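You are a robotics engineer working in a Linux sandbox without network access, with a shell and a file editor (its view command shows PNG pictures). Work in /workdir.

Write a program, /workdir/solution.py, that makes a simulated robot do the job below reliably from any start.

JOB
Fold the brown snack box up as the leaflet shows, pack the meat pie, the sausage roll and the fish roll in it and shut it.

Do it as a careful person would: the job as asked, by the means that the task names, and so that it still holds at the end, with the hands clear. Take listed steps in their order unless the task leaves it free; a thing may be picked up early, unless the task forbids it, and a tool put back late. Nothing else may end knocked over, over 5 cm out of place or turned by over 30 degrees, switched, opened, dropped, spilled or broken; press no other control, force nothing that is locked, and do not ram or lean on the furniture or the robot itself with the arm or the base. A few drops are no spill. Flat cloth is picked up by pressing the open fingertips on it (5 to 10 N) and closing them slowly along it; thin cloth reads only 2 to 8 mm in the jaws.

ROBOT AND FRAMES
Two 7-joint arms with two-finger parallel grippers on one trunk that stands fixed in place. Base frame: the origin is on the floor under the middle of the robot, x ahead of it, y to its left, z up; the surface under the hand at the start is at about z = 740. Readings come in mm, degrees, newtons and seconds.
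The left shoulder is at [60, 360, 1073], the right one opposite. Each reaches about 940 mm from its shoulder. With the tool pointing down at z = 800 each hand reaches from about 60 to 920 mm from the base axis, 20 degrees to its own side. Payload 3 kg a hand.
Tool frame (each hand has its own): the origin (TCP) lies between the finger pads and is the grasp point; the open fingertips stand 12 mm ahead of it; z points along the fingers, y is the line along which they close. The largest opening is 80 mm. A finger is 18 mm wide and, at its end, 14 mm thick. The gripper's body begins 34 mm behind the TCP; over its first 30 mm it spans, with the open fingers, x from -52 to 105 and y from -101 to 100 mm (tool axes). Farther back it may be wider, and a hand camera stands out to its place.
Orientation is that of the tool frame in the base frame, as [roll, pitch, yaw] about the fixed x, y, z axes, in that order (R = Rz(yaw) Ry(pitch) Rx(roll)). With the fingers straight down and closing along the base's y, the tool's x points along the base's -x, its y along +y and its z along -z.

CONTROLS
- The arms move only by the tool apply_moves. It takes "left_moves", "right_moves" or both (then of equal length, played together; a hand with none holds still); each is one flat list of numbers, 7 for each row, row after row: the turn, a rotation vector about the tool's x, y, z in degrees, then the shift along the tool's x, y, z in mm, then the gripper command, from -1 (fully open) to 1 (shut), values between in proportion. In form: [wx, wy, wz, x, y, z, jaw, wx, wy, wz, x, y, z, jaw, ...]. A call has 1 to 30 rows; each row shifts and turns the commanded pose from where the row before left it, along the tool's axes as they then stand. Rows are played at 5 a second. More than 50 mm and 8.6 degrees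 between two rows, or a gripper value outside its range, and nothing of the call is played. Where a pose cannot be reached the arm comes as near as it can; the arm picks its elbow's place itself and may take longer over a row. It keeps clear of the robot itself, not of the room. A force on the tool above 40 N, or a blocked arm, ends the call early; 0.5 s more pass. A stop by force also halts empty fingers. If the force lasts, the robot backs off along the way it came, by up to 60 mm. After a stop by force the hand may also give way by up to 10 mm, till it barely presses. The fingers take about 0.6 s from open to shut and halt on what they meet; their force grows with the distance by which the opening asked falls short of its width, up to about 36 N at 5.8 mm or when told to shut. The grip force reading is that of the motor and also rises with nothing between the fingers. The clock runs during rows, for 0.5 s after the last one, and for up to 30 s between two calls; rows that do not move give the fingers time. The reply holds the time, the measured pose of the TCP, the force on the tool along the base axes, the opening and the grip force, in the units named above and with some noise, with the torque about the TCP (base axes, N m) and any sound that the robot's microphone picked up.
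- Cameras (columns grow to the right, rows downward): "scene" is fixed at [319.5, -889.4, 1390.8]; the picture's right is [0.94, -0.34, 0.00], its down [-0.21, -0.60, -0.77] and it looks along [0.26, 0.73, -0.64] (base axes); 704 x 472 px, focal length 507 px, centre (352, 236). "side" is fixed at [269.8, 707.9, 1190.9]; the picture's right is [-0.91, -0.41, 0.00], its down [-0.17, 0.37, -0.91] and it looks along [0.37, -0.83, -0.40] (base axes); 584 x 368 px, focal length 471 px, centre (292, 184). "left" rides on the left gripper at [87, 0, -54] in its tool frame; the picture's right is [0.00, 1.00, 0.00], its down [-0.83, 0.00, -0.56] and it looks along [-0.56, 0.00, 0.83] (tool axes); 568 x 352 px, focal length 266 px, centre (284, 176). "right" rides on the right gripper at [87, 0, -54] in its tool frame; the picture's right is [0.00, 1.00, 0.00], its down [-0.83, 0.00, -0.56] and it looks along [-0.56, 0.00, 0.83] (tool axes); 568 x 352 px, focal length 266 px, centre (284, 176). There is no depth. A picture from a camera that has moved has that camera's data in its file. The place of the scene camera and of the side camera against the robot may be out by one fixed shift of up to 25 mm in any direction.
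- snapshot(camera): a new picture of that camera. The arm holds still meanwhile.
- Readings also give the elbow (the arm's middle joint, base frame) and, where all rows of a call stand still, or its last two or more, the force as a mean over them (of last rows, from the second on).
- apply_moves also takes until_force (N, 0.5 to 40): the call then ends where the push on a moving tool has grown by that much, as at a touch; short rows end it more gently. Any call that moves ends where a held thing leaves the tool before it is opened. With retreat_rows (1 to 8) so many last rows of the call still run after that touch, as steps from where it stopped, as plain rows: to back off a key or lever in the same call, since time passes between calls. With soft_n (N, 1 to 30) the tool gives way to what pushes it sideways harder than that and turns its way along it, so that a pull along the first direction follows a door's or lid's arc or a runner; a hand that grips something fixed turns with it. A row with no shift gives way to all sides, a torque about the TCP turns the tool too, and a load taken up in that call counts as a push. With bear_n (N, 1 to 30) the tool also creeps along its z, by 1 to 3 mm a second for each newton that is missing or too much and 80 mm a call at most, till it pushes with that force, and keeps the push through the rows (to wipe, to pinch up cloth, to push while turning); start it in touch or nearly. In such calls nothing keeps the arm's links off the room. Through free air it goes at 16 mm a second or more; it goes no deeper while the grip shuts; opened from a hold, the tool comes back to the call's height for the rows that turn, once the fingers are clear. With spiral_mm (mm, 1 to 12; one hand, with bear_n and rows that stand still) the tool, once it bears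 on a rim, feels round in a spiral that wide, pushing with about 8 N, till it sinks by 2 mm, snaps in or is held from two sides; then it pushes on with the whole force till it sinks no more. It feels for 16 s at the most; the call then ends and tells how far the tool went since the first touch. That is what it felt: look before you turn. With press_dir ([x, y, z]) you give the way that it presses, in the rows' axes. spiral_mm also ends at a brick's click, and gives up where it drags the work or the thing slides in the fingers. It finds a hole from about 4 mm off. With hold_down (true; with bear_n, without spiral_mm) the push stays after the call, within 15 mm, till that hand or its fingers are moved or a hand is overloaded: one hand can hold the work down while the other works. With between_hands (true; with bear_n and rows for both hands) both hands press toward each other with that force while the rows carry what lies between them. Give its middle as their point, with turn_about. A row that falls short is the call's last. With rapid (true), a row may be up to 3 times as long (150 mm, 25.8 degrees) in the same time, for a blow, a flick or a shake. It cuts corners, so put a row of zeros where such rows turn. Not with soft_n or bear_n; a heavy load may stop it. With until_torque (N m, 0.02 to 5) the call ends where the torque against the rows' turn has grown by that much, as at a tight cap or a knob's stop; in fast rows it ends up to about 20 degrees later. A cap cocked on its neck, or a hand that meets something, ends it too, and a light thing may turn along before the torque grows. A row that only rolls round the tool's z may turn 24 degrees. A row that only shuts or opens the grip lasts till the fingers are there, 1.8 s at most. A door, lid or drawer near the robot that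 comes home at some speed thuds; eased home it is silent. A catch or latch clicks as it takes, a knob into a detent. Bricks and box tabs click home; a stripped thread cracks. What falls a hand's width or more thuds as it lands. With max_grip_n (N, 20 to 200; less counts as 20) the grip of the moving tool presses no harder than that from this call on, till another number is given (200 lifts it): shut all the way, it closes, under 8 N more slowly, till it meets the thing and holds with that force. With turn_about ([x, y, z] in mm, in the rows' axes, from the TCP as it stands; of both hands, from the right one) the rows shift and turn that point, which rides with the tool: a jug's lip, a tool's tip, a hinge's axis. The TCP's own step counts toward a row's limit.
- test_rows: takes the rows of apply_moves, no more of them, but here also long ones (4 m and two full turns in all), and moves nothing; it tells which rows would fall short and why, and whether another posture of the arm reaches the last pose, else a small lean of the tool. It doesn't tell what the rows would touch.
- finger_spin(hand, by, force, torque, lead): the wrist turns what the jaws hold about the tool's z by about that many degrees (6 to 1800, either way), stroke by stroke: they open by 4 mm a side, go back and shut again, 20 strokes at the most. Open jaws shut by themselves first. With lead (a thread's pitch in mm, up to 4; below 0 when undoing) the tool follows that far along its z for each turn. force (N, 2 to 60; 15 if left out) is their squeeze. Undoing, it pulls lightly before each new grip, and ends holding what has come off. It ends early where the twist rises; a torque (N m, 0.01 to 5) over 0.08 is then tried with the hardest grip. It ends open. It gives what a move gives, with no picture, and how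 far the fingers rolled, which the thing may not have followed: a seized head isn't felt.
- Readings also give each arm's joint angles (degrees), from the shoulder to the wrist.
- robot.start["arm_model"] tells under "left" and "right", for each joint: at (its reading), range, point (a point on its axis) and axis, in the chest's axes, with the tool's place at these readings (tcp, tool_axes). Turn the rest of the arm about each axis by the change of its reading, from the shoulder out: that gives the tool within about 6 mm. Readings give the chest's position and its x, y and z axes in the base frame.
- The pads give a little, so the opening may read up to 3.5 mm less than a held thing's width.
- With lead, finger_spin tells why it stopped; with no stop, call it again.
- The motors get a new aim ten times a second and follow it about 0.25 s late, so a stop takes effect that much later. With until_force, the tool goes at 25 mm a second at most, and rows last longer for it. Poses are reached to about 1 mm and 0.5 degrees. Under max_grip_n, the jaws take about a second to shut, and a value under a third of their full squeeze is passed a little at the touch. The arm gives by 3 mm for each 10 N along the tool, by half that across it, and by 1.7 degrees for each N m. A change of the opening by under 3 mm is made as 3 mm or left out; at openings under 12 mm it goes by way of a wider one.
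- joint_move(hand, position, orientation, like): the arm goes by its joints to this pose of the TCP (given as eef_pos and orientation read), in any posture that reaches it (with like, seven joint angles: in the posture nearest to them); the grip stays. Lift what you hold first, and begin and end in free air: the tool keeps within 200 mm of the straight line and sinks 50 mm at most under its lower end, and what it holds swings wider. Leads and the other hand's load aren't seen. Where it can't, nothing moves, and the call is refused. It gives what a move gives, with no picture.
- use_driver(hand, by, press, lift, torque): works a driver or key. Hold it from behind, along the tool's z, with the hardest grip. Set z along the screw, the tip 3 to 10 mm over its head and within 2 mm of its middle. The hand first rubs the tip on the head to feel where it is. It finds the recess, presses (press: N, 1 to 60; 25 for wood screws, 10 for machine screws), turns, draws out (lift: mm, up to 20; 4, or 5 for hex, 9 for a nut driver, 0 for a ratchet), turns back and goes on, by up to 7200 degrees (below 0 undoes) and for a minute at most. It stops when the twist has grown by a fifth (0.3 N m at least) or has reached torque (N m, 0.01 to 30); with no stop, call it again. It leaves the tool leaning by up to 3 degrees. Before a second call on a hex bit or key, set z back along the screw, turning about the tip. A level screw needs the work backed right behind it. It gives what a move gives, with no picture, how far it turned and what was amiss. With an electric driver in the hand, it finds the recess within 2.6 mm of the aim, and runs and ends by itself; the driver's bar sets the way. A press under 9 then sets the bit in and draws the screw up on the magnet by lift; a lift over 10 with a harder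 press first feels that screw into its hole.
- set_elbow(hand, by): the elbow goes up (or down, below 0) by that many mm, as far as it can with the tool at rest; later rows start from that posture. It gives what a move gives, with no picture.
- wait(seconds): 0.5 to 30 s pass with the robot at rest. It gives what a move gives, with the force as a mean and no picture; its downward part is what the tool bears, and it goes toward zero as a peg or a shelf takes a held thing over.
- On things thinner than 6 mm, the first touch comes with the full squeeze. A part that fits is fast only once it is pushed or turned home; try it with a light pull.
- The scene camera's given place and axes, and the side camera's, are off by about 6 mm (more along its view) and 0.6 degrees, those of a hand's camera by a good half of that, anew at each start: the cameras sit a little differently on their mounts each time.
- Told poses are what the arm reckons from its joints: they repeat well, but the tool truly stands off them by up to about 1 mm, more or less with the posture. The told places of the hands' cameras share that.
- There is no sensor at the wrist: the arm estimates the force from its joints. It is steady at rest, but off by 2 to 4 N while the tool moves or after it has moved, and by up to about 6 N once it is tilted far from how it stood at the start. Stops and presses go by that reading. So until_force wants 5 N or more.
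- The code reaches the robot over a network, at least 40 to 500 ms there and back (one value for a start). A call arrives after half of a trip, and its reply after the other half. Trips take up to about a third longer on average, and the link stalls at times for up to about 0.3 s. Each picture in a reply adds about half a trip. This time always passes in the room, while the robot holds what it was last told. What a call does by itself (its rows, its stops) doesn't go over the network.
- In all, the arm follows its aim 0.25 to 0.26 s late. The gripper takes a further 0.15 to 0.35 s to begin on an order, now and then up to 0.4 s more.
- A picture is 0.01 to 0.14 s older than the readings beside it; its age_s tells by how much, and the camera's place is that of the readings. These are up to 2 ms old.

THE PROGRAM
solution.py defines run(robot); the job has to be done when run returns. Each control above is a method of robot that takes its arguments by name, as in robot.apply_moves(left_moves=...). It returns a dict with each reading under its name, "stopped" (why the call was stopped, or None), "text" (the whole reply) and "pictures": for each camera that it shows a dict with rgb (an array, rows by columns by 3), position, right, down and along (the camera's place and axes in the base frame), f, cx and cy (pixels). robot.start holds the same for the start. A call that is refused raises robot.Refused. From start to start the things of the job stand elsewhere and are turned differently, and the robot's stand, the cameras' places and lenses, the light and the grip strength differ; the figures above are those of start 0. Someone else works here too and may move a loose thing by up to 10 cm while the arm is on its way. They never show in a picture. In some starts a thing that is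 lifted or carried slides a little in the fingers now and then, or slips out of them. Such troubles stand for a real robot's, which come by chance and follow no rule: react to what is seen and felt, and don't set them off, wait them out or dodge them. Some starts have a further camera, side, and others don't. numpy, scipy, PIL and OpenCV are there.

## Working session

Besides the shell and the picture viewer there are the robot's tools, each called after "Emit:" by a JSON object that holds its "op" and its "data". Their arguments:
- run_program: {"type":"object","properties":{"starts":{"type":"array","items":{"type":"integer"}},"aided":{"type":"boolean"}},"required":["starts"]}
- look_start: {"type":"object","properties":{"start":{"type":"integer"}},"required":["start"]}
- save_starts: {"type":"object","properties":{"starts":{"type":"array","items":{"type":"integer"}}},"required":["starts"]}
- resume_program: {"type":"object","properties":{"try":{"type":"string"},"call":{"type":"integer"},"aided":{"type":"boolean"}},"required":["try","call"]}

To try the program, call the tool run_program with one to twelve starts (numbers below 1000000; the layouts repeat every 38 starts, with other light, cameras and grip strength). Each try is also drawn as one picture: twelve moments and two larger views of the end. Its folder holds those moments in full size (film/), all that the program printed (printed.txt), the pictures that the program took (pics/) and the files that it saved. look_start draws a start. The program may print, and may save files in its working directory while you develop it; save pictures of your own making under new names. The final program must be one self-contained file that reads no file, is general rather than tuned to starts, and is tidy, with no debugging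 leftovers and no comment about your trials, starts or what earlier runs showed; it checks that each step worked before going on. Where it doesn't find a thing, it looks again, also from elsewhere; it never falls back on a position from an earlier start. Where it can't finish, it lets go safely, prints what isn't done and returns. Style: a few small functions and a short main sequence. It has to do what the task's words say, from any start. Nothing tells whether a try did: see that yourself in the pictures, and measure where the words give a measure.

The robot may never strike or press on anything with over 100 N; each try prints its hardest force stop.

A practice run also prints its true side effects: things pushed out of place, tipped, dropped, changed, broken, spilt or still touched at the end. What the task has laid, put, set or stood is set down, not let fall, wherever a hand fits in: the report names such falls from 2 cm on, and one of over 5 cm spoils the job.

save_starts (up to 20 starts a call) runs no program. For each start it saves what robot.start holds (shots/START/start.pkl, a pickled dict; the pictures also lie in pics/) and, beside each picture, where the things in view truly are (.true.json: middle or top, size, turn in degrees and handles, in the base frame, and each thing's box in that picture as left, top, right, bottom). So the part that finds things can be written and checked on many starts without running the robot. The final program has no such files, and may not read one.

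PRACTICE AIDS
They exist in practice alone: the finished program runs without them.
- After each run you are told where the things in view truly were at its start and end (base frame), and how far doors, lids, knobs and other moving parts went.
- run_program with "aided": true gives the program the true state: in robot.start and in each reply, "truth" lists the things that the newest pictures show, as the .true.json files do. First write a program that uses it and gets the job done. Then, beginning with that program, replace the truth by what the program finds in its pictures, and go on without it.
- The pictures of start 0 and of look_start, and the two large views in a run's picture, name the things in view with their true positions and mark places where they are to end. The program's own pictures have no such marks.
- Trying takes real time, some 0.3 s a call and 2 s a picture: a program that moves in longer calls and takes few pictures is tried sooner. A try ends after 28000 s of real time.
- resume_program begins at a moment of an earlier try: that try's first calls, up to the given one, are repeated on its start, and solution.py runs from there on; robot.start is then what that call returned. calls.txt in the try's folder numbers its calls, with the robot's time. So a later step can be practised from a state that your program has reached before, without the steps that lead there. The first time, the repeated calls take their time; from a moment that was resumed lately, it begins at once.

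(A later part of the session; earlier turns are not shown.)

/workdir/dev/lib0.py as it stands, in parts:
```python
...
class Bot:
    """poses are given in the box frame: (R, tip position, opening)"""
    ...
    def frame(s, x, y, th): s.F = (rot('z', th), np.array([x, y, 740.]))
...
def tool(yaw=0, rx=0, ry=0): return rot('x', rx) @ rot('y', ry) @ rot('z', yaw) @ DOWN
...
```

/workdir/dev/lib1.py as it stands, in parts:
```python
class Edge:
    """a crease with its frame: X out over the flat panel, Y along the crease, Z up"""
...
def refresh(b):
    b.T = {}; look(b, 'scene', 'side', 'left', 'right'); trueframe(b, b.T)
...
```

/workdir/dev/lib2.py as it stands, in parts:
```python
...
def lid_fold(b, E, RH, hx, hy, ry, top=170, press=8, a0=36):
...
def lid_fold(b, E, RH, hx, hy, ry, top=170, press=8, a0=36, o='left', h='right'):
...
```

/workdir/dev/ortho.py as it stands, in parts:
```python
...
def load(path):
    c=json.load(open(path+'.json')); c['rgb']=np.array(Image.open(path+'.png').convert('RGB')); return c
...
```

```bash
cd /workdir; cat dev/lib2.py
```

```text
def about(w, o, axis, deg, share=1.0):
    R, p, g = w; o = np.array(o, float)
    return rot(axis, deg*share) @ R, o + rot(axis, deg) @ (np.array(p, float)-o), g
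def drag(b, h, x, y, th, at=(0, -40), press=3):
    R = tool(0)
    b.go(**{h: [(R, [*at, 60], 80), (R, [*at, 8], 80)]})
    b.go(**{h: (R, [*at, 3.5-press], 80)}, step=0.8); b.log([h], 'pressed')
    b.frame(x, y, th)
    b.go(**{h: (R, [*at, 3.5-press], 80)}, step=5, turn=2); b.log([h], 'dragged')
    lift(b, h)
def sweep2(b, h, E, start, top, dwell=20, floor=10):
    def P(a, bite=10):
        R, p, g = E.on(a, 25, bite); p[2] = max(p[2], floor-3.8); return R, p, g
    R, p, g = P(start); out = E.Q @ [22, 0, 0]
    b.go(**{h: [(R, p+out+[0, 0, 50], 0), (R, p+out, 0)]})
    b.go(**{h: [P(a) for a in list(range(start, 125, 5))+list(range(125, top, 3))+[top]]}, step=5)
    b.still(h, dwell)
    b.log(HANDS); show(b, 'swept', h)
    b.go(**{h: [E.on(a, 25, 10) for a in range(top-8, 70, -8)]+[E.put(35, 90, 25)]}, step=12)
    show(b, 'rest', h)
def tip(b, h, R, x, y, o, axis, deg, share=1.0, z=32):
    b.go(**{h: [(R, [x, y, 85], 36), (R, [x, y, z], 36)]})
    b.go(**{h: [(R, [x, y, z], 0)]*5})
    w = (R, [x, y, z], 0); n = int(abs(deg)//3)
    way = [about(w, o, axis, deg*k/n, share) for k in range(n+1)]
    b.go(**{h: way+[way[-1]]*15}); b.log(HANDS); show(b, 'tipped', 'scene', h)
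    b.go(**{h: way[::-1]+[(R, [x, y, z], 36)]*4+[(R, [x, y, 90], 36)]})
def ear2(b, h, sx, sy, yaw, top=140, dwell=15):
    def P(a, r=40, z=14, off=11):
        c, s_ = cs(a); d = np.array([-sx*s_, sy*c]); n = np.array([sx*c, sy*s_])
        p = np.array([91.5*sx, 93.2*sy]) + r*d + off*n
        return (tool(yaw), [p[0], p[1], z], 0)
    b.go(**{h: [P(0, z=80, off=45), P(0, off=45)]})
    b.go(**{h: [P(a) for a in list(range(-16, top, 8))+[top]]}, step=8)
    b.still(h, dwell); b.log([h]); show(b, 'ear', h)
    b.go(**{h: [P(a) for a in range(top-12, 65, -12)]+[P(65, z=80)]}, step=20)
    show(b, 'rest', h)
def ok(b, left=None, right=None):
    import re
    ways = {h: ([w] if isinstance(w, tuple) else w) for h, w in (('left', left), ('right', right)) if w is not None}
    t = b.robot.test_rows(**b.rows(b.plan(ways, 1e4, 1e4)))['text']
    m = re.findall(r'(other arm|itself|joint|reach)[^;]*?; short by ([\d.]+)', t)
    return 'ok' if 'short' not in t else (m[:2] or t[:200])
def push(b, h, x, y, th):
    R = tool(0)
    b.go(right=[(R, [165, -76, 60], 80), (R, [165, -76, 5], 80)])
    b.go(right=(R, [165, -76, -1], 80), step=0.8)
    z = b.local(*b.meas(h))[1][2]+0.3
    b.go(right=[(R, [165, -76, z], 80), (R, [153.7, -76, z], 80)], step=6)
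    b.frame(x, y, th)
    b.go(right=[(R, [153.7, -76, z], 80), (R, [160, -76, z+5], 80)], step=10)
    lift(b, h, 60)

def swing(b, h, R, p, yaw, g=None, out=20):
    Rw, pw = b.world(R, p); s = 1 if h == 'right' else -1
    az = np.degrees(np.arctan2(s*pw[1]+360, pw[0]-60)); th = np.degrees(np.arctan2(b.F[0][1, 0], b.F[0][0, 0]))
    like = [az-out, 25, out, 115, -10, 70, az-s*(yaw+th)]
    t0 = b.r['clock']
    b.r = b.robot.joint_move(hand=h, position=[float(v) for v in pw], orientation=[float(v) for v in Rot.from_matrix(Rw).as_euler('xyz', degrees=True)], like=[float(v) for v in like])
    b.cmd = {k: b.meas(k) for k in HANDS}
    print(f"swing {h} {b.r['clock']-t0:.1f}s", np.array(b.r[h+'_joint angles']), b.r[h+'_elbow'], b.meas(h)[1]-pw, b.r['text'].split('\n')[0][:150])

def ear3(b, h, sx, sy, yaw, a0=-16, top=143, r=41, z=29):
    o = (91.5*sx, 93.2*sy, 0)
    def P(a, g, z=z): return tool(yaw+sx*sy*(a*0.88+4)), about((tool(yaw), [o[0], o[1]+sy*r, z], g), o, 'z', a*sx*sy)[1], g
    b.go(**{h: [P(a0, 40, 85), P(a0, 40)]})
    b.go(**{h: [P(a0, 0)]*4+[P(a, 0) for a in np.linspace(a0, top, 21)[1:]]})
    b.still(h, 15); b.log(HANDS); show(b, 'ear', h, 'scene')
    b.go(**{h: [P(a, 0) for a in np.linspace(top, 85, 9)[1:]]+[P(85, 24)]*3+[P(85, 24, 85)]})
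    show(b, 'rest', h, 'scene')

def side(yaw, y, z, lean, g=0, corner=9, x=0):
    """closed fingers, long axis along X; (y, z) is the tip corner on the -y (corner=9) or +y (corner=-9) side; lean>0: top toward +y"""
    R = rot('x', -lean); return R @ tool(yaw), np.array([x, y, z]) + R @ [0, corner, 0], g

def fork(yaw, y, z, lean, g, x=0):
    """long axis along Y; (y, z) is the middle of the -y finger's tip; lean>0: top toward +y"""
    R = rot('x', -lean); return R @ tool(yaw), np.array([x, y, z]) + R @ [0, g/2+7, 0], g

def jaws(yaw, y, z, lean, g, x=0):
    """long axis along Y; (y, z) is the inner tip corner of the +y finger; lean>0: top toward +y"""
    R = rot('x', -lean); return R @ tool(yaw), np.array([x, y, z]) + R @ [0, -g/2, 0], g
def chain(al, ph, d, n=0):
    """point on the inner wall, d from its hinge, n off its outer face"""
    h3 = min(ph, max(ph/2, 80)) if ph < 160 else ph/2
    p = np.array([96.5, 1.35]) + 53*np.array(cs(al)) + 6.8*np.array(cs(al+ph-h3)) + d*np.array(cs(al+ph))
    return p + n*np.array(cs(al+ph-90))

def hold(b, h, R, x, y, press=9, g=0):
    d = 9*abs(R[2, 0]) + (14+g/2)*abs(R[2, 1])
    b.go(**{h: [(R, [x, y, 70], g), (R, [x, y, 20+d], g), (R, [x, y, 10+d], g), (R, [x, y, 6+d], g)] + [(R, [x, y, z+d], g) for z in np.arange(5, 4.4-press, -0.8)]})

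def hold(b, h, R, x, y, press=9, g=0):
    d = 9*abs(R[2, 0]) + (14+g/2)*abs(R[2, 1])
    b.go(**{h: [(R, [x, y, 70], g), (R, [x, y, 30+d], g), (R, [x, y, 15+d], g)]}); b.log([h], 'above')
    b.go(**{h: [(R, [x, y, z+d], g) for z in (11, 8, 6)]}); b.log([h], 'near')
    b.go(**{h: [(R, [x, y, z+d], g) for z in np.arange(5, 4.4-press, -0.8)]}); b.log([h], 'held')

def hold(b, h, R, x, y, press=9, g=0):
    d = 9*abs(R[2, 0]) + (14+g/2)*abs(R[2, 1])
    b.go(**{h: [(R, [x, y, 70], g), (R, [x, y, 30+d], g), (R, [x, y, 15+d], g)]+[(R, [x, y, z+d], g) for z in (10, 7)]+[(R, [x, y, z+d], g) for z in np.arange(5, 4.4-press, -0.8)]}); b.log([h], 'held')
def sync(b, h, dz=30):
    lift(b, h, dz); b.cmd[h] = b.meas(h)

def jawpath(p, q, yaw=0, dg=4, dl=4, dp=4):
    p, q = np.array(p, float), np.array(q, float); d = np.abs(q-p)
    n = int(np.ceil(max(d[3]/dg, d[2]/dl, np.hypot(d[0], d[1])/dp, 1)))
    if d[3] > 0: n = max(1, int(d[3]//3.2)) if d[3]/n < 3.2 else n
    return [jaws(yaw, *(p+(q-p)*k/n)) for k in range(1, n+1)]

def brief(b, tag, h='left', names=('front wall', 'wall top', 'inner wall', 'right side', 'left side', 'right front ear'), cams=('side', 'left')):
    look(b, *cams); B = b.T['brown snack box']; T = b.T
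    print(tag, ' '.join(f"{''.join(w[0] for w in k.split())}={T[k]['now']:.0f}" for k in names if k in T), B['centre'], B['tilt'], 'L', np.array(b.r['left_force']), 'R', np.array(b.r['right_force']), b.r[h+'_opening'], b.r[h+'_finger_force'])
def crease_top(b):
    swing(b, 'left', tool(-90), [35, 156, 100], -90)
    swing(b, 'right', tool(90), [-94, -62, 120], 90)
    hold(b, 'left', tool(-90), 35, 157, press=6)
    tip(b, 'right', tool(90), -93.5, -62, (0, 149.5, 1.35), 'x', -45, 0.25, z=35)
    lift(b, 'left'); refresh(b); show(b, 'creased')
def far_side(b):
    RP = tool(180, ry=20)
    swing(b, 'right', RP, [108, -75, 100], 180)
    b.go(left=(tool(-90), [-94.5, 70, 100], 36))
    hold(b, 'right', RP, 108, -75, press=4)
    tip(b, 'left', tool(-90), -94.5, 70, (91.5, 0, 1.35), 'y', 44, 0.55, z=38)
    lift(b, 'right'); refresh(b); show(b, 'creased')
    RH = tool(0, rx=-12)
    b.go(left=(RH, [-25, 35, 100], 0), right=Edge(91.5, -35, 0, 180, 53.2).put(80, 80, 25))
    hold(b, 'left', RH, -25, 35, press=8)
    sweep2(b, 'right', Edge(91.5, -35, 0, 180, 53.2), 15, 158)
    lift(b, 'left', 100); refresh(b)
def ears(b):
    swing(b, 'left', tool(-90), [0, 185, 140], -90)
    b.go(right=(tool(90), [100, -140, 100], 40))
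    hold(b, 'left', tool(-90), 0, 185, press=7)
    for sx in (1, -1): ear3(b, 'right', sx, -1, 90, top=156, r=45, z=25)
    lift(b, 'left', 100); refresh(b)
    b.go(right=[(tool(90), [0, -180, 100], 0)])
    hold(b, 'right', tool(90), 0, -180, press=7)
    for sx in (1, -1): ear3(b, 'left', sx, 1, -90, top=156, r=45, z=25)
    lift(b, 'right', 100); refresh(b); show(b, 'end')

def low(R, g=0): return 9*abs(R[2, 0]) + (14+g/2)*abs(R[2, 1])
def hover(R, x, y): return [(R, [x, y, z+low(R)], 0) for z in (70, 30, 15, 10, 7)]
def down(R, x, y, press=6): return [(R, [x, y, z+low(R)], 0) for z in [5.6, 4.8, 4, 3.2, 2.4]+list(np.linspace(2.4, 3.5-press, 4)[1:])]
def up(R, x, y): return [(R, [x, y, z+low(R)], 0) for z in (2, 7)]
def ear4(b, h, o, H, sx, sy, yaw, a0=-16, top=156, r=45, z=25):
    c = (91.5*sx, 93.2*sy, 0)
    def P(a, g, z=z): return tool(yaw+sx*sy*(a*0.88+4)), about((tool(yaw), [c[0]+2*sx, c[1]+sy*r, z], g), c, 'z', a*sx*sy)[1], g
    b.go(**{h: [P(a0, 40, 85), P(a0, 40), P(a0, 0), P(a0, 0)]})
    b.go(**{o: down(*H)})
    b.go(**{h: [P(a, 0) for a in np.linspace(a0, top, 21)[1:]]+[P(top, 0)]*15+[P(a, 0) for a in np.linspace(top, 85, 9)[1:]]})
    b.go(**{h: [P(85, 24), P(85, 24), P(85, 24, 85)], o: up(*H)})
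def ears(b):
    H = (tool(-90), 0, 185)
    swing(b, 'left', tool(-90), [0, 185, 140], -90)
    b.go(right=(tool(90), [100, -140, 100], 40), left=hover(*H))
    for sx in (1, -1): ear4(b, 'right', 'left', H, sx, -1, 90)
    lift(b, 'left', 100); refresh(b)
    H = (tool(90), 0, -180)
    b.go(right=[(tool(90), [0, -180, 100], 0)]+hover(*H))
    for sx in (1, -1): ear4(b, 'left', 'right', H, sx, 1, -90)
    lift(b, 'right', 100); refresh(b); show(b, 'end')

def tilt(b, h, R, p, o, H, press, c, axis, deg, share):
    x, y, z = p
    b.go(**{h: [(R, p-50*R[:, 2], 36), (R, p, 36), (R, p, 0), (R, p, 0)]})
    b.go(**{o: down(*H, press)})
    n = int(abs(deg)//3); way = [about((R, p, 0), c, axis, deg*k/n, share) for k in range(n+1)]
    b.go(**{h: way[1:]+[way[-1]]*15}); b.log(HANDS); show(b, 'tipped', 'scene', h)
    k = n*2//5
    b.go(**{h: way[:k:-1]+[way[k]]*3+way[k::-1]+[(R, p, 36), (R, p, 36), (R, p-55*R[:, 2], 36)], o: [b.pose(o)]*(n-k)+up(*H)+[(H[0], [H[1], H[2], 40], 0)]})
def crease_top(b):
    H = (tool(-90), 35, 157); R = tool(90, rx=20)
    swing(b, 'left', H[0], [35, 157, 100], -90)
    swing(b, 'right', R, [-94, -85, 110], 90)
    b.go(left=hover(*H))
    tilt(b, 'right', R, np.array([-93.5, -58, 35]), 'left', H, 5, (0, 149.5, 1.35), 'x', -48, 0.7)
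    lift(b, 'left'); refresh(b); show(b, 'creased')
def far_side(b):
    H = (tool(180, ry=20), 108, -75)
    swing(b, 'right', H[0], [108, -75, 100], 180)
    b.go(left=(tool(-90, ry=-4), [-97, 70, 100], 36), right=hover(*H))
    tilt(b, 'left', tool(-90, ry=-4), np.array([-94, 70, 38]), 'right', H, 4, (91.5, 0, 1.35), 'y', 44, 0.65)
    lift(b, 'right'); refresh(b); show(b, 'creased')
    RH = tool(0, rx=-12)
    b.go(left=(RH, [-25, 35, 100], 0), right=Edge(91.5, -35, 0, 180, 53.2).put(80, 80, 25))
    hold(b, 'left', RH, -25, 35, press=8)
    sweep2(b, 'right', Edge(91.5, -35, 0, 180, 53.2), 15, 158)
    lift(b, 'left', 100); refresh(b)
def ears(b):
    H = (tool(90), 0, -180)
    swing(b, 'left', tool(-90), [60, 150, 140], -90)
    b.go(right=[(tool(90), [0, -180, 100], 0)]+hover(*H))
    for sx in (1, -1): ear4(b, 'left', 'right', H, sx, 1, -90)
    lift(b, 'right', 100); refresh(b); show(b, 'front')
    H = (tool(-90, rx=-10), 0, 134)
    b.go(right=(tool(90), [100, -140, 100], 40), left=[(H[0], [0, 140, 100], 0)]+hover(*H))
    for sx in (1, -1): ear4(b, 'right', 'left', H, sx, -1, 90)
    lift(b, 'left', 100); refresh(b); show(b, 'end')

swing0 = swing
def swing(b, h, R, p, yaw, **kw):
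    R0, p0 = b.pose(h)
    if p0[2] < 139: b.go(**{h: (R0, [p0[0], p0[1], 140])})
    swing0(b, h, R, [p[0], p[1], max(p[2], 140)], yaw, **kw)

import re
def go2(s, left=None, right=None, step=40, turn=8, tag='', **kw):
    ways = {h: ([w] if isinstance(w, tuple) else w) for h, w in (('left', left), ('right', right)) if w is not None}
    plan = s.plan(ways, step, turn); meant = {h: (*s.cmd[h], s.open[h]) for h in HANDS}; stops = 0
    while plan:
        chunk, plan = plan[:30], plan[30:]
        s.r = s.robot.apply_moves(**s.rows(chunk), **kw); t = s.r['text']
        for h in chunk[-1]: s.cmd[h] = chunk[-1][h][:2]; s.open[h] = chunk[-1][h][2]
        bad = s.r['stopped'] or 'hand out of reach' in t or 'now the measured' in t or 'bear_n' in kw
        if bad or s.verbose or 'heard' in t or 'click' in t: s.log(ways, tag)
        if bad:
            s.cmd = {h: s.meas(h) for h in HANDS}; stops += 1
            if 'held thing left' in t and stops < 5:
                k = int(re.search(r'stopped in row (\d+)', t).group(1))
                plan = [{**meant, **c} for c in chunk[k-1:]+plan]; continue
            if s.strict: raise SystemExit
            break
    return s.r
Bot.go = go2

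LN = ('back wall', 'lid', 'lid flap', 'right lid wing', 'left lid wing')
def lb(b, tag, h='right', cams=('scene', 'side')): brief(b, tag, h, LN, cams)
def lidpt(al, s, m=0): c, sn = cs(al); return np.array([-96.6-s*c+m*sn, 1.35+s*sn+m*c])
def back_up(b):
    G = (tool(0), np.array([0, 93.1, 17.]), 0); E = Edge(0, -96.6, -90, 90, 280.4)
    R, p, g = E.on(7, 30, 20)
    b.go(left=[(tool(0), [0, 93.1, 90], 36), (tool(0), G[1], 36), G, G], right=[(R, p+[0, -35, 90], 0), (R, p+[0, -35, 3], 0)])
    b.go(left=[about(G, (0, 97.85, 0), 'x', -a) for a in (2, 4, 6, 7.5, 7.5)]); lb(b, 'tilted')
    b.go(right=(R, p, 0), step=8)
    b.go(left=[about(G, (0, 97.85, 0), 'x', -a) for a in (6, 4, 2, 0)]+[(G[0], G[1]-[0, 0, z], 0) for z in (1, 2, 3, 4, 5)]); lb(b, 'down')
    for lo, hi in ((7, 15), (15, 25), (25, 50), (50, 92)):
        b.go(right=[E.on(a, 30, 20) for a in np.linspace(lo, hi, int((hi-lo)/2.5)+1)[1:]]); lb(b, f'a{hi}')
    b.still('right', 10)
    b.go(right=[E.on(a, 30, 20) for a in range(88, 38, -5)]); lb(b, 'rest')
def flap(b, a0=50):
    def G(al, ph, g=0, up=0):
        y, z = lidpt(al, 236) + (24+up)*np.array([-cs(al+ph)[0], cs(al+ph)[1]])
        return tool(0, rx=90-al-ph), np.array([0, y, z]), g
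    R, p = b.pose('right')
    b.go(right=[(R, p+[0, -20, 70], 80), G(a0, 0, 80, 60), G(a0, 0, 80), G(a0, 0), G(a0, 0)]); lb(b, 'gripped')
    for lo, hi in ((0, .25), (.25, .6), (.6, 1)):
        b.go(right=[G(a0-(a0-8)*t, 122*t) for t in np.arange(lo, hi+.001, .025)[1:]]); lb(b, f't{hi}')
    b.still('right', 12)
    b.go(right=[G(8, ph) for ph in range(115, 70, -8)]+[G(8, 75, 50)]*3); lb(b, 'open')
    b.go(right=[G(8, 75, 50, 60), (tool(0), [0, -330, 220], 50)]); lb(b, 'rest')
def lb(b, tag, h='right', cams=('scene', 'side')):
    b.T = {k: v for k, v in b.T.items() if k == 'brown snack box'}; look(b, *cams); T = b.T
    loc = lambda k: np.round(b.F[0].T @ (np.array(T[k]['centre'])-b.F[1])).astype(int)
    print(tag, ' '.join(f"{''.join(w[0] for w in k.split())}={T[k]['now']:.0f}" + (str(loc(k)[1:]) if k in LN[:3] else '') for k in LN+('right back ear', 'left back ear') if k in T), loc('brown snack box'), T['brown snack box']['tilt'], 'L', np.round(b.r['left_force']), 'R', np.round(b.r['right_force']))
GS = (tool(-90, rx=-12), np.array([-91.5, 50, 32.]), 0)
def grip_side(b):
    R, p, _ = GS
    swing(b, 'left', R, p+[0, 20, 100], -90)
    b.go(left=[(R, p-55*R[:, 2], 30), (R, p, 30), GS, GS])
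def side_down(b, d=5): b.go(left=[(GS[0], GS[1]-[0, 0, z], 0) for z in np.arange(1, d+.1)])
def ear_sweep(b, sx, top=170):
    def P(a, z=36):
        c, s_ = cs(a); q = np.array([91.5*sx, -93.2]) + 46*np.array([-sx*s_, -c]) + 1.35*np.array([sx*c, -s_]) - [14*sx, 9]
        return tool(90, rx=12), np.array([q[0], q[1], z]), 0
    b.go(right=[P(62, 90), P(62)]+[P(a) for a in np.linspace(62, top, 15)[1:]]+[P(top)]*15); lb(b, 'swept', cams=('scene', 'side', 'right'))
    b.go(right=[P(a) for a in np.linspace(top, 86, 7)[1:]]+[P(86, 90)]); lb(b, 'rest', cams=('scene', 'side', 'right'))
def back_up(b):
    G = GS; E = Edge(0, -96.6, -90, 90, 280.4)
    R, p, g = E.on(7, 30, 20)
    b.go(right=[(R, p+[0, -35, 90], 0), (R, p+[0, -35, 3], 0)])
    b.go(left=[about(G, (0, 97.85, 0), 'x', -a) for a in (0, 2, 4, 6, 8, 8)]); lb(b, 'tilted')
    b.go(right=(R, p, 0), step=8)
    b.go(left=[about(G, (0, 97.85, 0), 'x', -a) for a in (6, 4, 2, 0)]); side_down(b, 6); lb(b, 'down')
    for lo, hi in ((7, 15), (15, 25), (25, 50), (50, 92)):
        b.go(right=[E.on(a, 30, 20) for a in np.linspace(lo, hi, int((hi-lo)/2.5)+1)[1:]]); lb(b, f'a{hi}')
    b.still('right', 10)
    b.go(right=[E.on(a, 30, 20) for a in range(88, 38, -5)]); lb(b, 'rest')
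def shift_box(b, x, y, th):
    b.go(left=(GS[0], GS[1]+[0, 0, 1.5], 0)); b.frame(x, y, th)
    b.go(left=[(GS[0], GS[1]+[0, 0, 1.5], 0), GS], step=15, turn=3)
def back_up(b):
    G = GS; E = Edge(0, -96.6, -90, -90, 280.4)
    def P(a): return E.on(a, np.interp(a, [25, 70], [55, 20]), 22)
    R, p, g = P(9)
    swing(b, 'right', tool(-90, rx=30), p+[0, -35, 110], -90)
    b.go(right=[(R, p+[0, -35, 60], 0), (R, p+[0, -35, 3], 0)])
    b.go(left=[about(G, (0, 97.85, 0), 'x', -a) for a in (0, 2, 4, 6, 8, 8)]); lb(b, 'tilted')
    b.go(right=(R, p, 0), step=8)
    b.go(left=[about(G, (0, 97.85, 0), 'x', -a) for a in (6, 4, 2, 0)]); side_down(b, 6)
    for lo, hi in ((9, 25), (25, 50), (50, 93)):
        b.go(right=[P(a) for a in np.linspace(lo, hi, int((hi-lo)/2.5)+1)[1:]]); lb(b, f'a{hi}')
    b.still('right', 10)
    R, p, g = P(60)
    b.go(right=[P(a) for a in range(88, 59, -5)]+[(R, p+[0, -90, 0], 0), (R, p+[0, -90, 70], 0)]); lb(b, 'rest')
def flap(b, a0=50):
    def G(al, ph, g=0, up=0):
        y, z = lidpt(al, 236) + (24+up)*np.array([-cs(al+ph)[0], cs(al+ph)[1]])
        return tool(0, rx=90-al-ph), np.array([0, y, z]), g
    b.go(right=[G(a0, 0, 80, 70), G(a0, 0, 80), G(a0, 0), G(a0, 0)]); lb(b, 'gripped')
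    for lo, hi in ((0, .25), (.25, .6), (.6, 1)):
        b.go(right=[G(a0-(a0-6)*t, 115*t) for t in np.arange(lo, hi+.001, .025)[1:]]); lb(b, f't{hi}')
    b.still('right', 12)
    b.go(right=[G(6+(115-ph)/3, ph) for ph in range(107, 66, -8)]+[G(22, 67, 50)]*3); lb(b, 'open')
    b.go(right=[G(22, 67, 50, 90)]); lb(b, 'rest')
def lid_fold(b, E, RH, hx, hy, ry, top=170, press=8, a0=36):
    s = -96.6-hy; d = low(RH)
    def H(al): y, z = lidpt(al, s, 1.35); return RH, np.array([hx, y, z+d+1]), 0
    def P(a):
        R, p, g = E.on(a, 25, 10); p[2] = max(p[2], 6.2); return R, p, g
    R, p, g = P(15); out = E.Q @ [25, 0, 0]
    swing(b, 'left', RH, H(a0)[1]+[0, 0, 60], ry[0]); swing(b, 'right', tool(ry[1]), p+out+[0, 0, 170], ry[1])
    b.go(left=[H(a) for a in np.linspace(a0, 9, 10)]); lb(b, 'hover')
    b.go(right=[(E.put(0, 0, 12)[0], p+out+[0, 0, 60], 0), (R, p+out+[0, 0, 15], 0), (R, p+out/2, 0), (R, p, 0)])
    b.go(left=[H(a) for a in np.linspace(9, 1, 9)[1:]]+[(RH, [hx, hy, z+d], 0) for z in np.arange(5, 4.4-press, -0.8)]); lb(b, 'pressed')
    b.go(right=[P(a) for a in list(range(15, 125, 5))+list(range(125, top, 3))+[top]], step=5)
    b.still('right', 15); lb(b, 'swept', cams=('scene', 'side', 'right'))
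    b.go(right=[E.on(a, 25, 10) for a in range(top-8, 80, -8)]+[E.put(30, 80, 15), E.put(70, 160, 0)], step=25)
    b.go(left=[H(a) for a in (0, 2, 6, 12, 20, 28, a0)]+[(RH, H(a0)[1]+[0, 0, 70], 0)]); lb(b, 'rest')
def let_side(b):
    R, p, _ = GS
    b.go(left=[GS, (R, p, 30), (R, p, 30), (R, p-70*R[:, 2], 30)])
def lid_fold(b, E, RH, hx, hy, ry, top=170, press=8, a0=36, o='left', h='right'):
    s = -96.6-hy; d = low(RH)
    def H(al): y, z = lidpt(al, s, 1.35); return RH, np.array([hx, y, z+d+1]), 0
    def P(a):
        R, p, g = E.on(a, 25, 10); p[2] = max(p[2], 6.2); return R, p, g
    R, p, g = P(15); out = E.Q @ [25, 0, 0]
    swing(b, h, tool(ry[1]), p+out+[0, 0, 170], ry[1]); swing(b, o, RH, H(a0)[1]+[0, 0, 60], ry[0])
    b.go(**{o: [H(a) for a in np.linspace(a0, 9, 10)]})
    b.go(**{h: [(E.put(0, 0, 12)[0], p+out+[0, 0, 60], 0), (R, p+out+[0, 0, 15], 0), (R, p+out/2, 0), (R, p, 0)]})
    b.go(**{o: [H(a) for a in np.linspace(9, 1, 9)[1:]]+[(RH, [hx, hy, z+d], 0) for z in np.arange(5, 4.4-press, -0.8)]}); lb(b, 'pressed')
    b.go(**{h: [P(a) for a in list(range(15, 125, 5))+list(range(125, top, 3))+[top]]}, step=5)
    b.still(h, 15); b.log(HANDS); lb(b, 'swept', cams=('scene', 'side', h))
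    b.go(**{h: [E.on(a, 25, 10) for a in range(top-8, 80, -8)]+[E.put(30, 80, 15), E.put(70, 160, 0)]}, step=25)
    b.go(**{o: [H(a) for a in (0, 2, 6, 12, 20, 28, a0)]+[(RH, H(a0)[1]+[0, 0, 70], 0)]}); lb(b, 'rest')
```

```bash
cd /workdir; for f in e17 e19 e20 e21 e23; do echo "#### $f"; cat dev/$f.py; done; cat dev/mont.py
```

```text
#### e17
def chain(al, ph, d, n=0):
    return np.array([96.5, 1.35]) + 53*np.array(cs(al)) + d*np.array(cs(al+ph)) + n*np.array(cs(al+ph-90))
def roll(b):
    b.go(left=[fork(0, 235, 80, 6, 0)], right=(tool(90, rx=10), [0, -230, 100], 0))
    hold(b, 'right', tool(90, rx=10), 0, -230, press=8)
    def P(ph):
        lean = 6
        y, z = chain(0, ph, 59.5, 1.35); b_ = np.interp(ph, [0, 20, 70, 100], [5, 12, 12, 16])
        y, z = np.array([y, z]) - b_*np.array(cs(max(ph, 90-lean)))
        R = rot('x', -lean); return R @ tool(0), np.array([0, y, max(z, 6)]) + R @ [0, 14, 0], 0
    R, p, g = P(8)
    b.go(left=[(R, p+[0, 14, 30], 0), (R, p+[0, 14, 5], 0), (R, p+[0, 10, 0], 0)])
    for lo, hi in ((8, 40), (40, 100), (100, 153)):
        b.go(left=[P(a) for a in range(lo, hi, 4)], step=5); brief(b, f'b{hi}')
    b.still('left', 15)
    b.go(left=[P(a) for a in range(145, 80, -10)]+[fork(0, 175, 85, 0, 0)], step=12); brief(b, 'rest')
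    def G(al, ph, g=0, up=0):
        y, z = chain(al, ph, 50); R = rot('x', (al+ph-90)*0.55)
        return R @ tool(0), np.array([0, y, z]) + R @ [0, 0, up-8], g
    H = (tool(90, rx=10), 0, -230)
    b.go(left=[G(0, 85, 40, 50), G(0, 85, 40), G(0, 85), G(0, 85)], right=up(*H)); b.go(right=down(*H, 7))
    b.go(left=[G(88*t, 85-30*t) for t in np.linspace(0, 1, 25)[1:]]); b.still('left', 15); brief(b, 'up')
    b.go(left=[G(88-38*t, 55+25*t) for t in np.linspace(0, 1, 9)[1:]]+[G(50, 80, 30)]*3+[G(50, 80, 30, 45)]); brief(b, 'rest'); refresh(b)
    b.go(left=[jaws(0, 150, 100, 15, 80), jaws(0, 150, 60, 20, 80), jaws(0, 142, 39, 20, 80)])
    last = (142, 39, 20, 80)
    for p in ((96, 42, 25, 80), (97, 42, 42, 80), (97, 42, 42, 48), (97, 41, 25, 44), (97, 39, 12, 40), (97, 32, 0, 33), (97, 26, 0, 26), (97, 22, 0, 18), (98, 20, 0, 11), (98, 20, 0, 7)):
        b.go(left=jawpath(last, p), step=8); brief(b, str(p)); last = p
    b.still('left', 5, op=0); brief(b, 'shut')
    b.still('left', 4, op=30); brief(b, 'open'); lift(b, 'left', 80)
    lift(b, 'right', 100); refresh(b); show(b, 'end')
def run(robot):
    b = Bot(robot); refresh(b)
    crease_top(b); far_side(b); ears(b); roll(b)
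#### e19
def roll2(b):
    sync(b, 'right', 10); hold(b, 'right', tool(90, rx=10), 0, -230, press=7)
    b.go(left=[jaws(0, 150, 100, 15, 80), jaws(0, 150, 60, 20, 80), jaws(0, 142, 39, 20, 80)])
    last = (142, 39, 20, 80)
    for p in ((96, 42, 25, 80), (97, 42, 42, 80), (97, 42, 42, 48), (97, 39, 12, 40), (97, 32, 0, 36), (97, 13, 0, 36), (97, 13, 0, 26), (97.5, 14, 0, 18), (98, 15, 0, 11), (98, 15, 0, 7)):
        b.go(left=jawpath(last, p), step=8); last = p
        if p[1] < 35: brief(b, str(p), cams=('left','side'))
    b.still('left', 5, op=0); brief(b, 'shut')
    b.still('left', 4, op=30); brief(b, 'open'); lift(b, 'left', 80)
    lift(b, 'right', 100); refresh(b); show(b, 'end')
def run(robot):
    b = Bot(robot); refresh(b)
    roll2(b)
#### e20
def run(robot):
    b = Bot(robot); refresh(b); b.verbose = False
    sync(b, 'right', 10); hold(b, 'right', tool(90, rx=10), 0, -230, press=5)
    b.cmd['left'] = b.meas('left'); b.open['left'] = 30
    for k in range(3):
        w = lambda z, lean, g: jaws(0, 98, z, lean, 12)[:2]+(g,)
        b.go(left=[w(13, 0, 34)]*2)
        b.go(left=[w(13, 0, 0)]*5); brief(b, f'shut{k}', cams=('left',)); b.log(['left'])
        b.go(left=[w(13, 0, 0)]*10); brief(b, f'wait{k}', cams=('left',))
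    b.still('left', 4, op=30); brief(b, 'open'); lift(b, 'left', 80)
    lift(b, 'right', 100); refresh(b); show(b, 'end')
#### e21
def run(robot):
    b = Bot(robot); refresh(b)
    grip_side(b); shift_box(b, 560, -10, 0); side_down(b, 3)
    ear_sweep(b, 1); ear_sweep(b, -1)
    back_up(b); flap(b)
#### e23
def run(robot):
    b = Bot(robot); refresh(b); b.frame(559, -10, 0)
    b.go(left=(tool(0), [-140, -200, 170], 0))
    lid_fold(b, Edge(-87.1, -250, 180, 0, 43), tool(180, rx=8, ry=15), 25, -235, (180, 0), o='right', h='left')
    refresh(b)
import sys,glob
from PIL import Image, ImageDraw
# usage: mont.py run pattern cols scale [first last] [crop l t r b]
run=sorted(glob.glob('/workdir/runs/*'))[-1] if sys.argv[1]=='-' else glob.glob(f'/workdir/runs/{sys.argv[1]}*')[0]
fs=sorted(f for f in glob.glob(f'{run}/pics/*.png') if any(p in f.split('/')[-1] for p in sys.argv[2].split(',')))
if sys.argv[2]=='film': fs=sorted(glob.glob(f'{run}/film/*.png'))
cols=int(sys.argv[3]); sc=float(sys.argv[4])
if len(sys.argv)>6: fs=fs[int(sys.argv[5]):(int(sys.argv[6]) or None)]
ims=[]
for f in fs:
    im=Image.open(f).convert('RGB')
    if len(sys.argv)>7: im=im.crop(tuple(int(v) for v in sys.argv[7:11]))
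    im=im.resize((int(im.width*sc),int(im.height*sc)),Image.LANCZOS); ImageDraw.Draw(im).text((2,2),f.split('/')[-1],fill=(255,255,0)); ims.append(im)
w=max(i.width for i in ims); h=max(i.height for i in ims)
W=Image.new('RGB',(w*cols,h*((len(ims)+cols-1)//cols)))
for i,im in enumerate(ims): W.paste(im,((i%cols)*w,(i//cols)*h))
W.save('/workdir/dev/t.png'); print(run,len(ims),W.size)
```

```bash
cd /workdir; ls runs | tail -5; ls runs/056_start18 runs/056_start18/pics | head -60; cat runs/056_start18/printed.txt; tail -30 runs/056_start18/calls.txt | cut -c1-200
```

```text
054_start18
055_start18
056_start18
057_start18
058_start18
runs/056_start18:
calls.txt
film
film.png
pics
printed.txt
solution.py

runs/056_start18/pics:
345_side.json
345_side.png
346_scene.json
346_scene.png
347_side.json
347_side.png
348_left.json
348_left.png
349_right.json
349_right.png
353_scene.json
353_scene.png
354_side.json
354_side.png
357_scene.json
357_scene.png
358_side.json
358_side.png
362_scene.json
362_scene.png
363_side.json
363_side.png
364_right.json
364_right.png
367_scene.json
367_scene.png
368_side.json
368_side.png
369_scene.json
369_scene.png
370_side.json
370_side.png
371_left.json
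371_left.png
372_right.json
372_right.png
frame [558.7  -9.1] 0.1
swing left 5.6s [  36.4   47.    12.2   78.2   -0.3   47.  -135.8] [279.9, 176.0, 1228.8] [ 0.7  0.1 -0.3] clock: 472.5
swing right 5.1s [-16.1 -22.3  36.4 162.3  21.3  38.1   1.1] [17.0, -297.0, 1391.0] [ 0.3  0.1 -0.2] clock: 477.6
hover bw=23[-122    7] l=-2[-238   27] lf=98[-322   63] rlw=1 llw=93 rbe=98 lbe=96 [ 0 -1 21] 11 L [ 1.  1. -0.] R [ 1. -1. -1.]
pressed bw=23[-123    4] l=0[-241    4] lf=98[-329   26] rlw=12 llw=93 rbe=98 lbe=98 [ 3 -7 43] 24 L [ 1.  3. 14.] R [-1. -3. -8.]
swept bw=23[-122    1] l=0[-240    1] lf=98[-328   23] rlw=96 llw=93 rbe=98 lbe=99 [ 2 -7 40] 23 L [7. 1. 7.] R [-5. -0. -2.]
rest bw=24[-119   12] l=-2[-229   56] lf=97[-303  109] rlw=55 llw=93 rbe=98 lbe=96 [0 2 1] 0 L [ 2.  1. -1.] R [ 0. -1. -1.]
frame [558.9  -8.1] 0.8
293 466.6 s apply_moves
294 466.7 s snapshot
295 466.9 s snapshot
296 467.1 s snapshot
297 467.2 s snapshot
298 467.4 s snapshot
299 467.6 s snapshot
300 472.5 s joint_move
301 477.6 s joint_move
302 480.9 s apply_moves
303 481.1 s snapshot
304 481.2 s snapshot
305 484.5 s apply_moves
306 489.0 s apply_moves
307 489.1 s snapshot
308 489.3 s snapshot
309 496.9 s apply_moves
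310 499.1 s apply_moves
311 502.7 s apply_moves
312 502.8 s snapshot
313 503.0 s snapshot
314 503.2 s snapshot
315 507.5 s apply_moves
316 509.9 s apply_moves
317 510.0 s snapshot
318 510.2 s snapshot
319 510.4 s snapshot
320 510.5 s snapshot
321 510.7 s snapshot
322 510.9 s snapshot
```

View /workdir/start0/pics/000_scene.png

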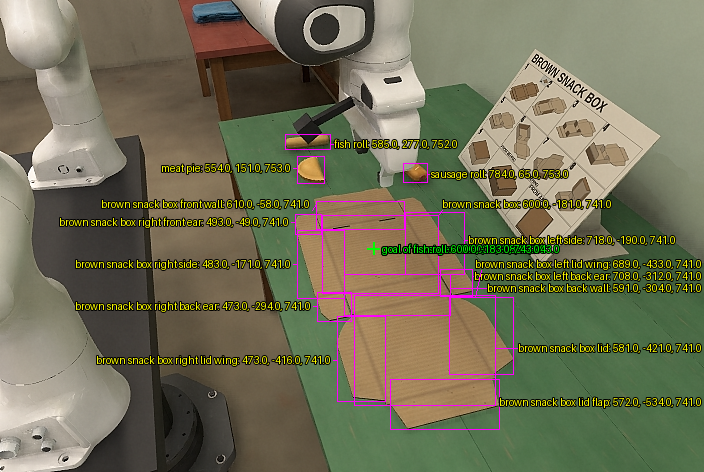

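```bash
cd /workdir; python dev/mont.py 056 362,363,364,357,358,367 3 0.9
```

```text
/workdir/runs/056_start18 6 (1899, 848)
```

View /workdir/dev/t.png

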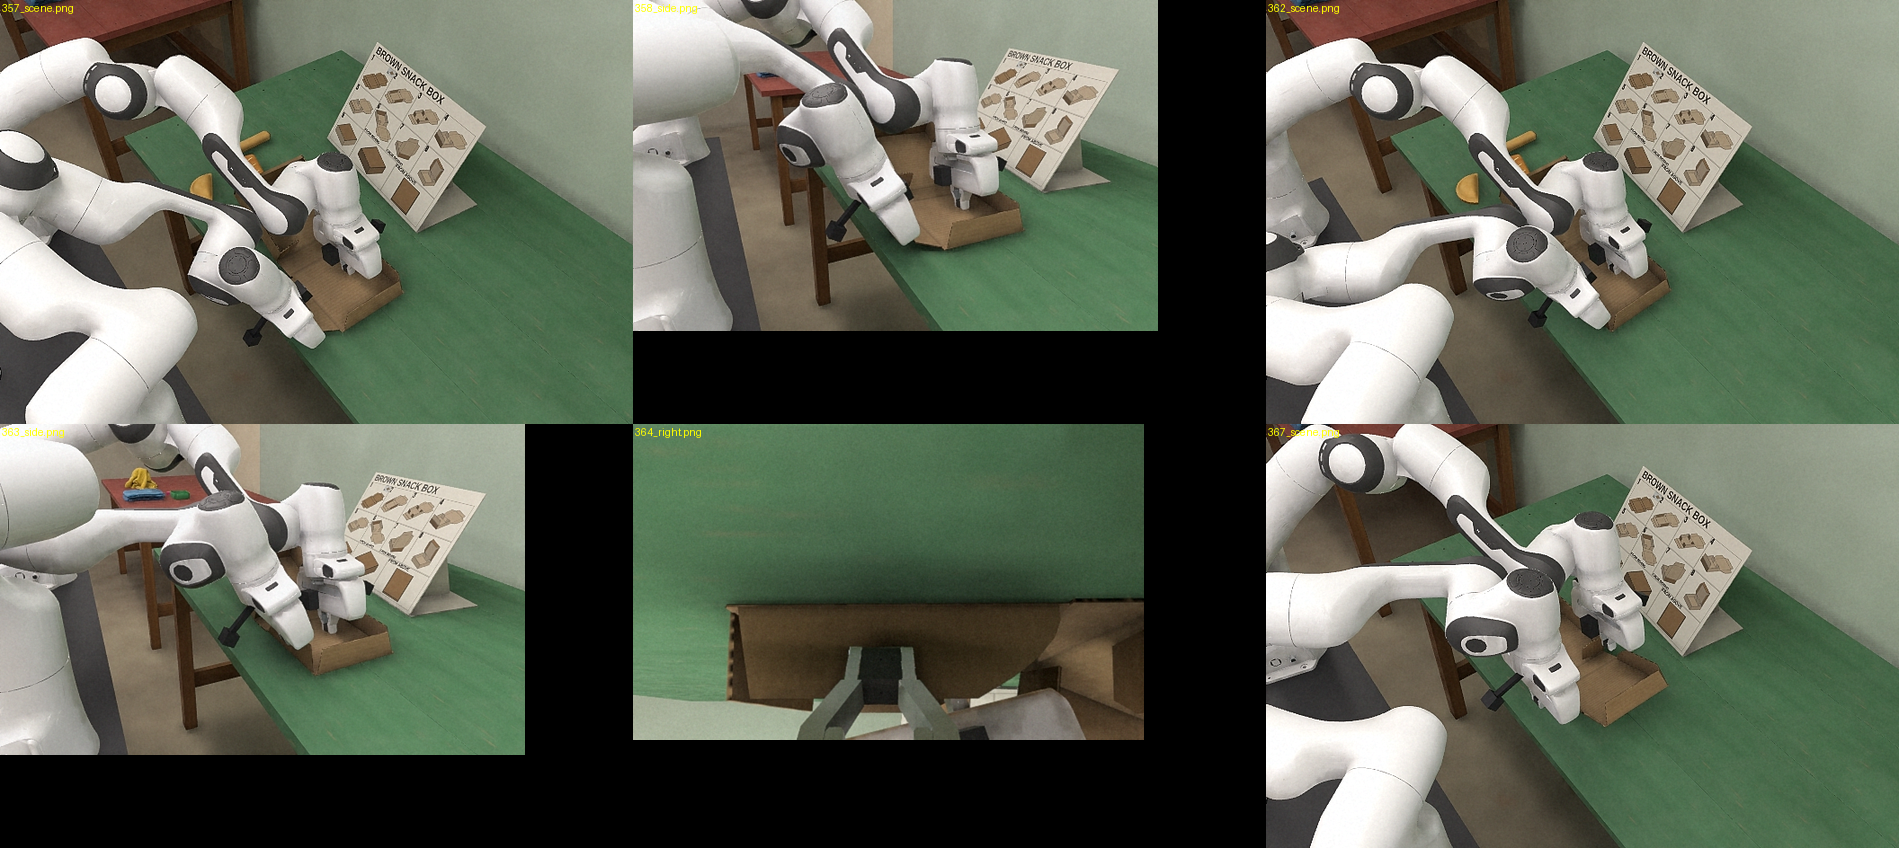

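```bash
cd /workdir; cat runs/056_start18/pics/364_right.json; echo; tail -8 runs/056_start18/solution.py; python - <<'E'
import json,numpy as np
j=json.load(open('/workdir/runs/056_start18/pics/364_right.json'))
r=np.array(j['right']);d=np.array(j['down']);a=np.array(j['along'])
C=np.array([[0,1,0],[-.83,0,-.56],[-.56,0,.83]]).T
R=np.array([r,d,a]).T@C.T
p=np.array(j['position'])-R@[87,0,-54]
print(R.round(2),p+12*R[:,2]-[559,-10,740])
E
python -c "
import pickle;s=pickle.load(open('/workdir/shots/18/start.pkl','rb'));print(s['arm_model']);print(s['text'])"
```

```text
{"position": [366.8, -259.1, 792.4], "right": [-0.0007, 1.0, 0.0006], "down": [0.5075, -0.0001, 0.8616], "along": [0.8616, 0.0009, -0.5075], "f": 265.7, "cx": 284.0, "cy": 176.0, "age_s": 0.038}
    b.go(left=[H(a) for a in (0, 2, 6, 12, 20, 28, a0)]+[(RH, H(a0)[1]+[0, 0, 70], 0)]); lb(b, 'rest')
def let_side(b):
    R, p, _ = GS
    b.go(left=[GS, (R, p, 30), (R, p, 30), (R, p-70*R[:, 2], 30)])
def run(robot):
    b = Bot(robot); refresh(b); b.frame(559, -10, 0)
    lid_fold(b, Edge(-87.1, -250, 180, 0, 43), tool(180, rx=-12), 25, -215, (-180, 0))
    refresh(b)
[[-0.9  -0.    0.43]
 [-0.    1.    0.  ]
 [-0.43  0.   -0.9 ]] [ -85.135025 -249.010375   30.24515 ]
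{'left': {'at': [5.49, 4.65, 0.05, 126.5, 0.0, 48.86, 5.52], 'range': [[-164.0, 164.0], [-99.0, 99.0], [-164.0, 164.0], [6.0, 174.0], [-164.0, 164.0], [-33.0, 179.0], [-209.0, 119.0]], 'point': [[60.0, 360.0, 0.0], [60.0, 360.0, 0.0], [85.5, 357.5, 315.0], [167.3, 349.6, 308.3], [509.2, 316.5, 117.7], [509.2, 316.5, 117.7], [596.7, 308.0, 10.7]], 'axis': [[0.0, 0.0, -1.0], [0.0957, 0.9954, 0.0], [-0.0807, 0.0078, -0.9967], [0.0965, 0.9953, -0.0001], [-0.7495, 0.0727, 0.658], [0.0965, 0.9953, -0.0001], [0.0002, 0.0001, 1.0]], 'slides': [False, False, False, False, False, False, False], 'tcp': [596.7, 307.9, -89.3], 'tool_axes': [[-1.0, 0.0003, 0.0002], [0.0003, 1.0, -0.0001], [-0.0002, -0.0001, -1.0]]}, 'right': {'at': [25.49, -3.2, 4.92, 125.64, 0.41, 57.54, 30.4], 'range': [[-164.0, 164.0], [-99.0, 99.0], [-164.0, 164.0], [6.0, 174.0], [-164.0, 164.0], [-33.0, 179.0], [-209.0, 119.0]], 'point': [[60.0, -360.0, 0.0], [60.0, -360.0, 0.0], [44.1, -367.6, 315.5], [115.1, -325.9, 320.1], [433.1, -140.0, 183.7], [433.1, -140.0, 183.7], [509.1, -95.6, 76.7]], 'axis': [[0.0, 0.0, 1.0], [-0.4304, 0.9026, 0.0], [-0.0504, -0.024, 0.9984], [-0.5061, 0.8624, -0.0048], [0.7291, 0.4249, -0.5365], [-0.5028, 0.8644, 0.0013], [-0.0004, 0.0012, -1.0]], 'slides': [False, False, False, False, False, False, False], 'tcp': [509.1, -95.5, -23.3], 'tool_axes': [[-1.0, 0.0037, 0.0004], [0.0037, 1.0, 0.0012], [-0.0004, 0.0012, -1.0]]}}
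clock: 0.0
left_eef_pos: [596.7, 307.7, 983.7]
left_orientation: [-180.0, 0.0, -180.0]
left_force: [0.0, 0.0, 0.0]
left_wrist_torque: [0.0, 0.0, 0.0]
left_opening: 80.1
left_finger_force: 0.0
left_joint angles: [5.5, 4.6, 0.0, 126.5, 0.0, 48.9, 5.5]
left_elbow: [167.1, 349.9, 1381.1]
right_eef_pos: [509.2, -95.7, 1049.6]
right_orientation: [179.9, 0.0, 179.8]
right_force: [0.0, 0.0, 0.0]
right_wrist_torque: [0.0, 0.0, 0.0]
right_opening: 80.1
right_finger_force: 0.0
right_joint angles: [25.5, -3.2, 4.9, 125.6, 0.4, 57.5, 30.4]
right_elbow: [115.0, -326.0, 1393.0]
chest position: [-0.1, -0.1, 1072.7]
chest axes: [[1.0, -0.0004, 0.0], [0.0004, 1.0, 0.0], [0.0, 0.0, 1.0]]
```

```bash
cd /workdir; cat > dev/e24.py <<'E'
def run(robot):
    b = Bot(robot); refresh(b); b.frame(559, -10, 0)
    lid_fold(b, Edge(-87.1, -287, 180, 0, 43), tool(180, rx=-12), 25, -208, (-180, 0))
    refresh(b)
E
cat dev/lib0.py dev/lib1.py dev/lib2.py dev/e24.py > solution.py
```

```text
(no output)
```

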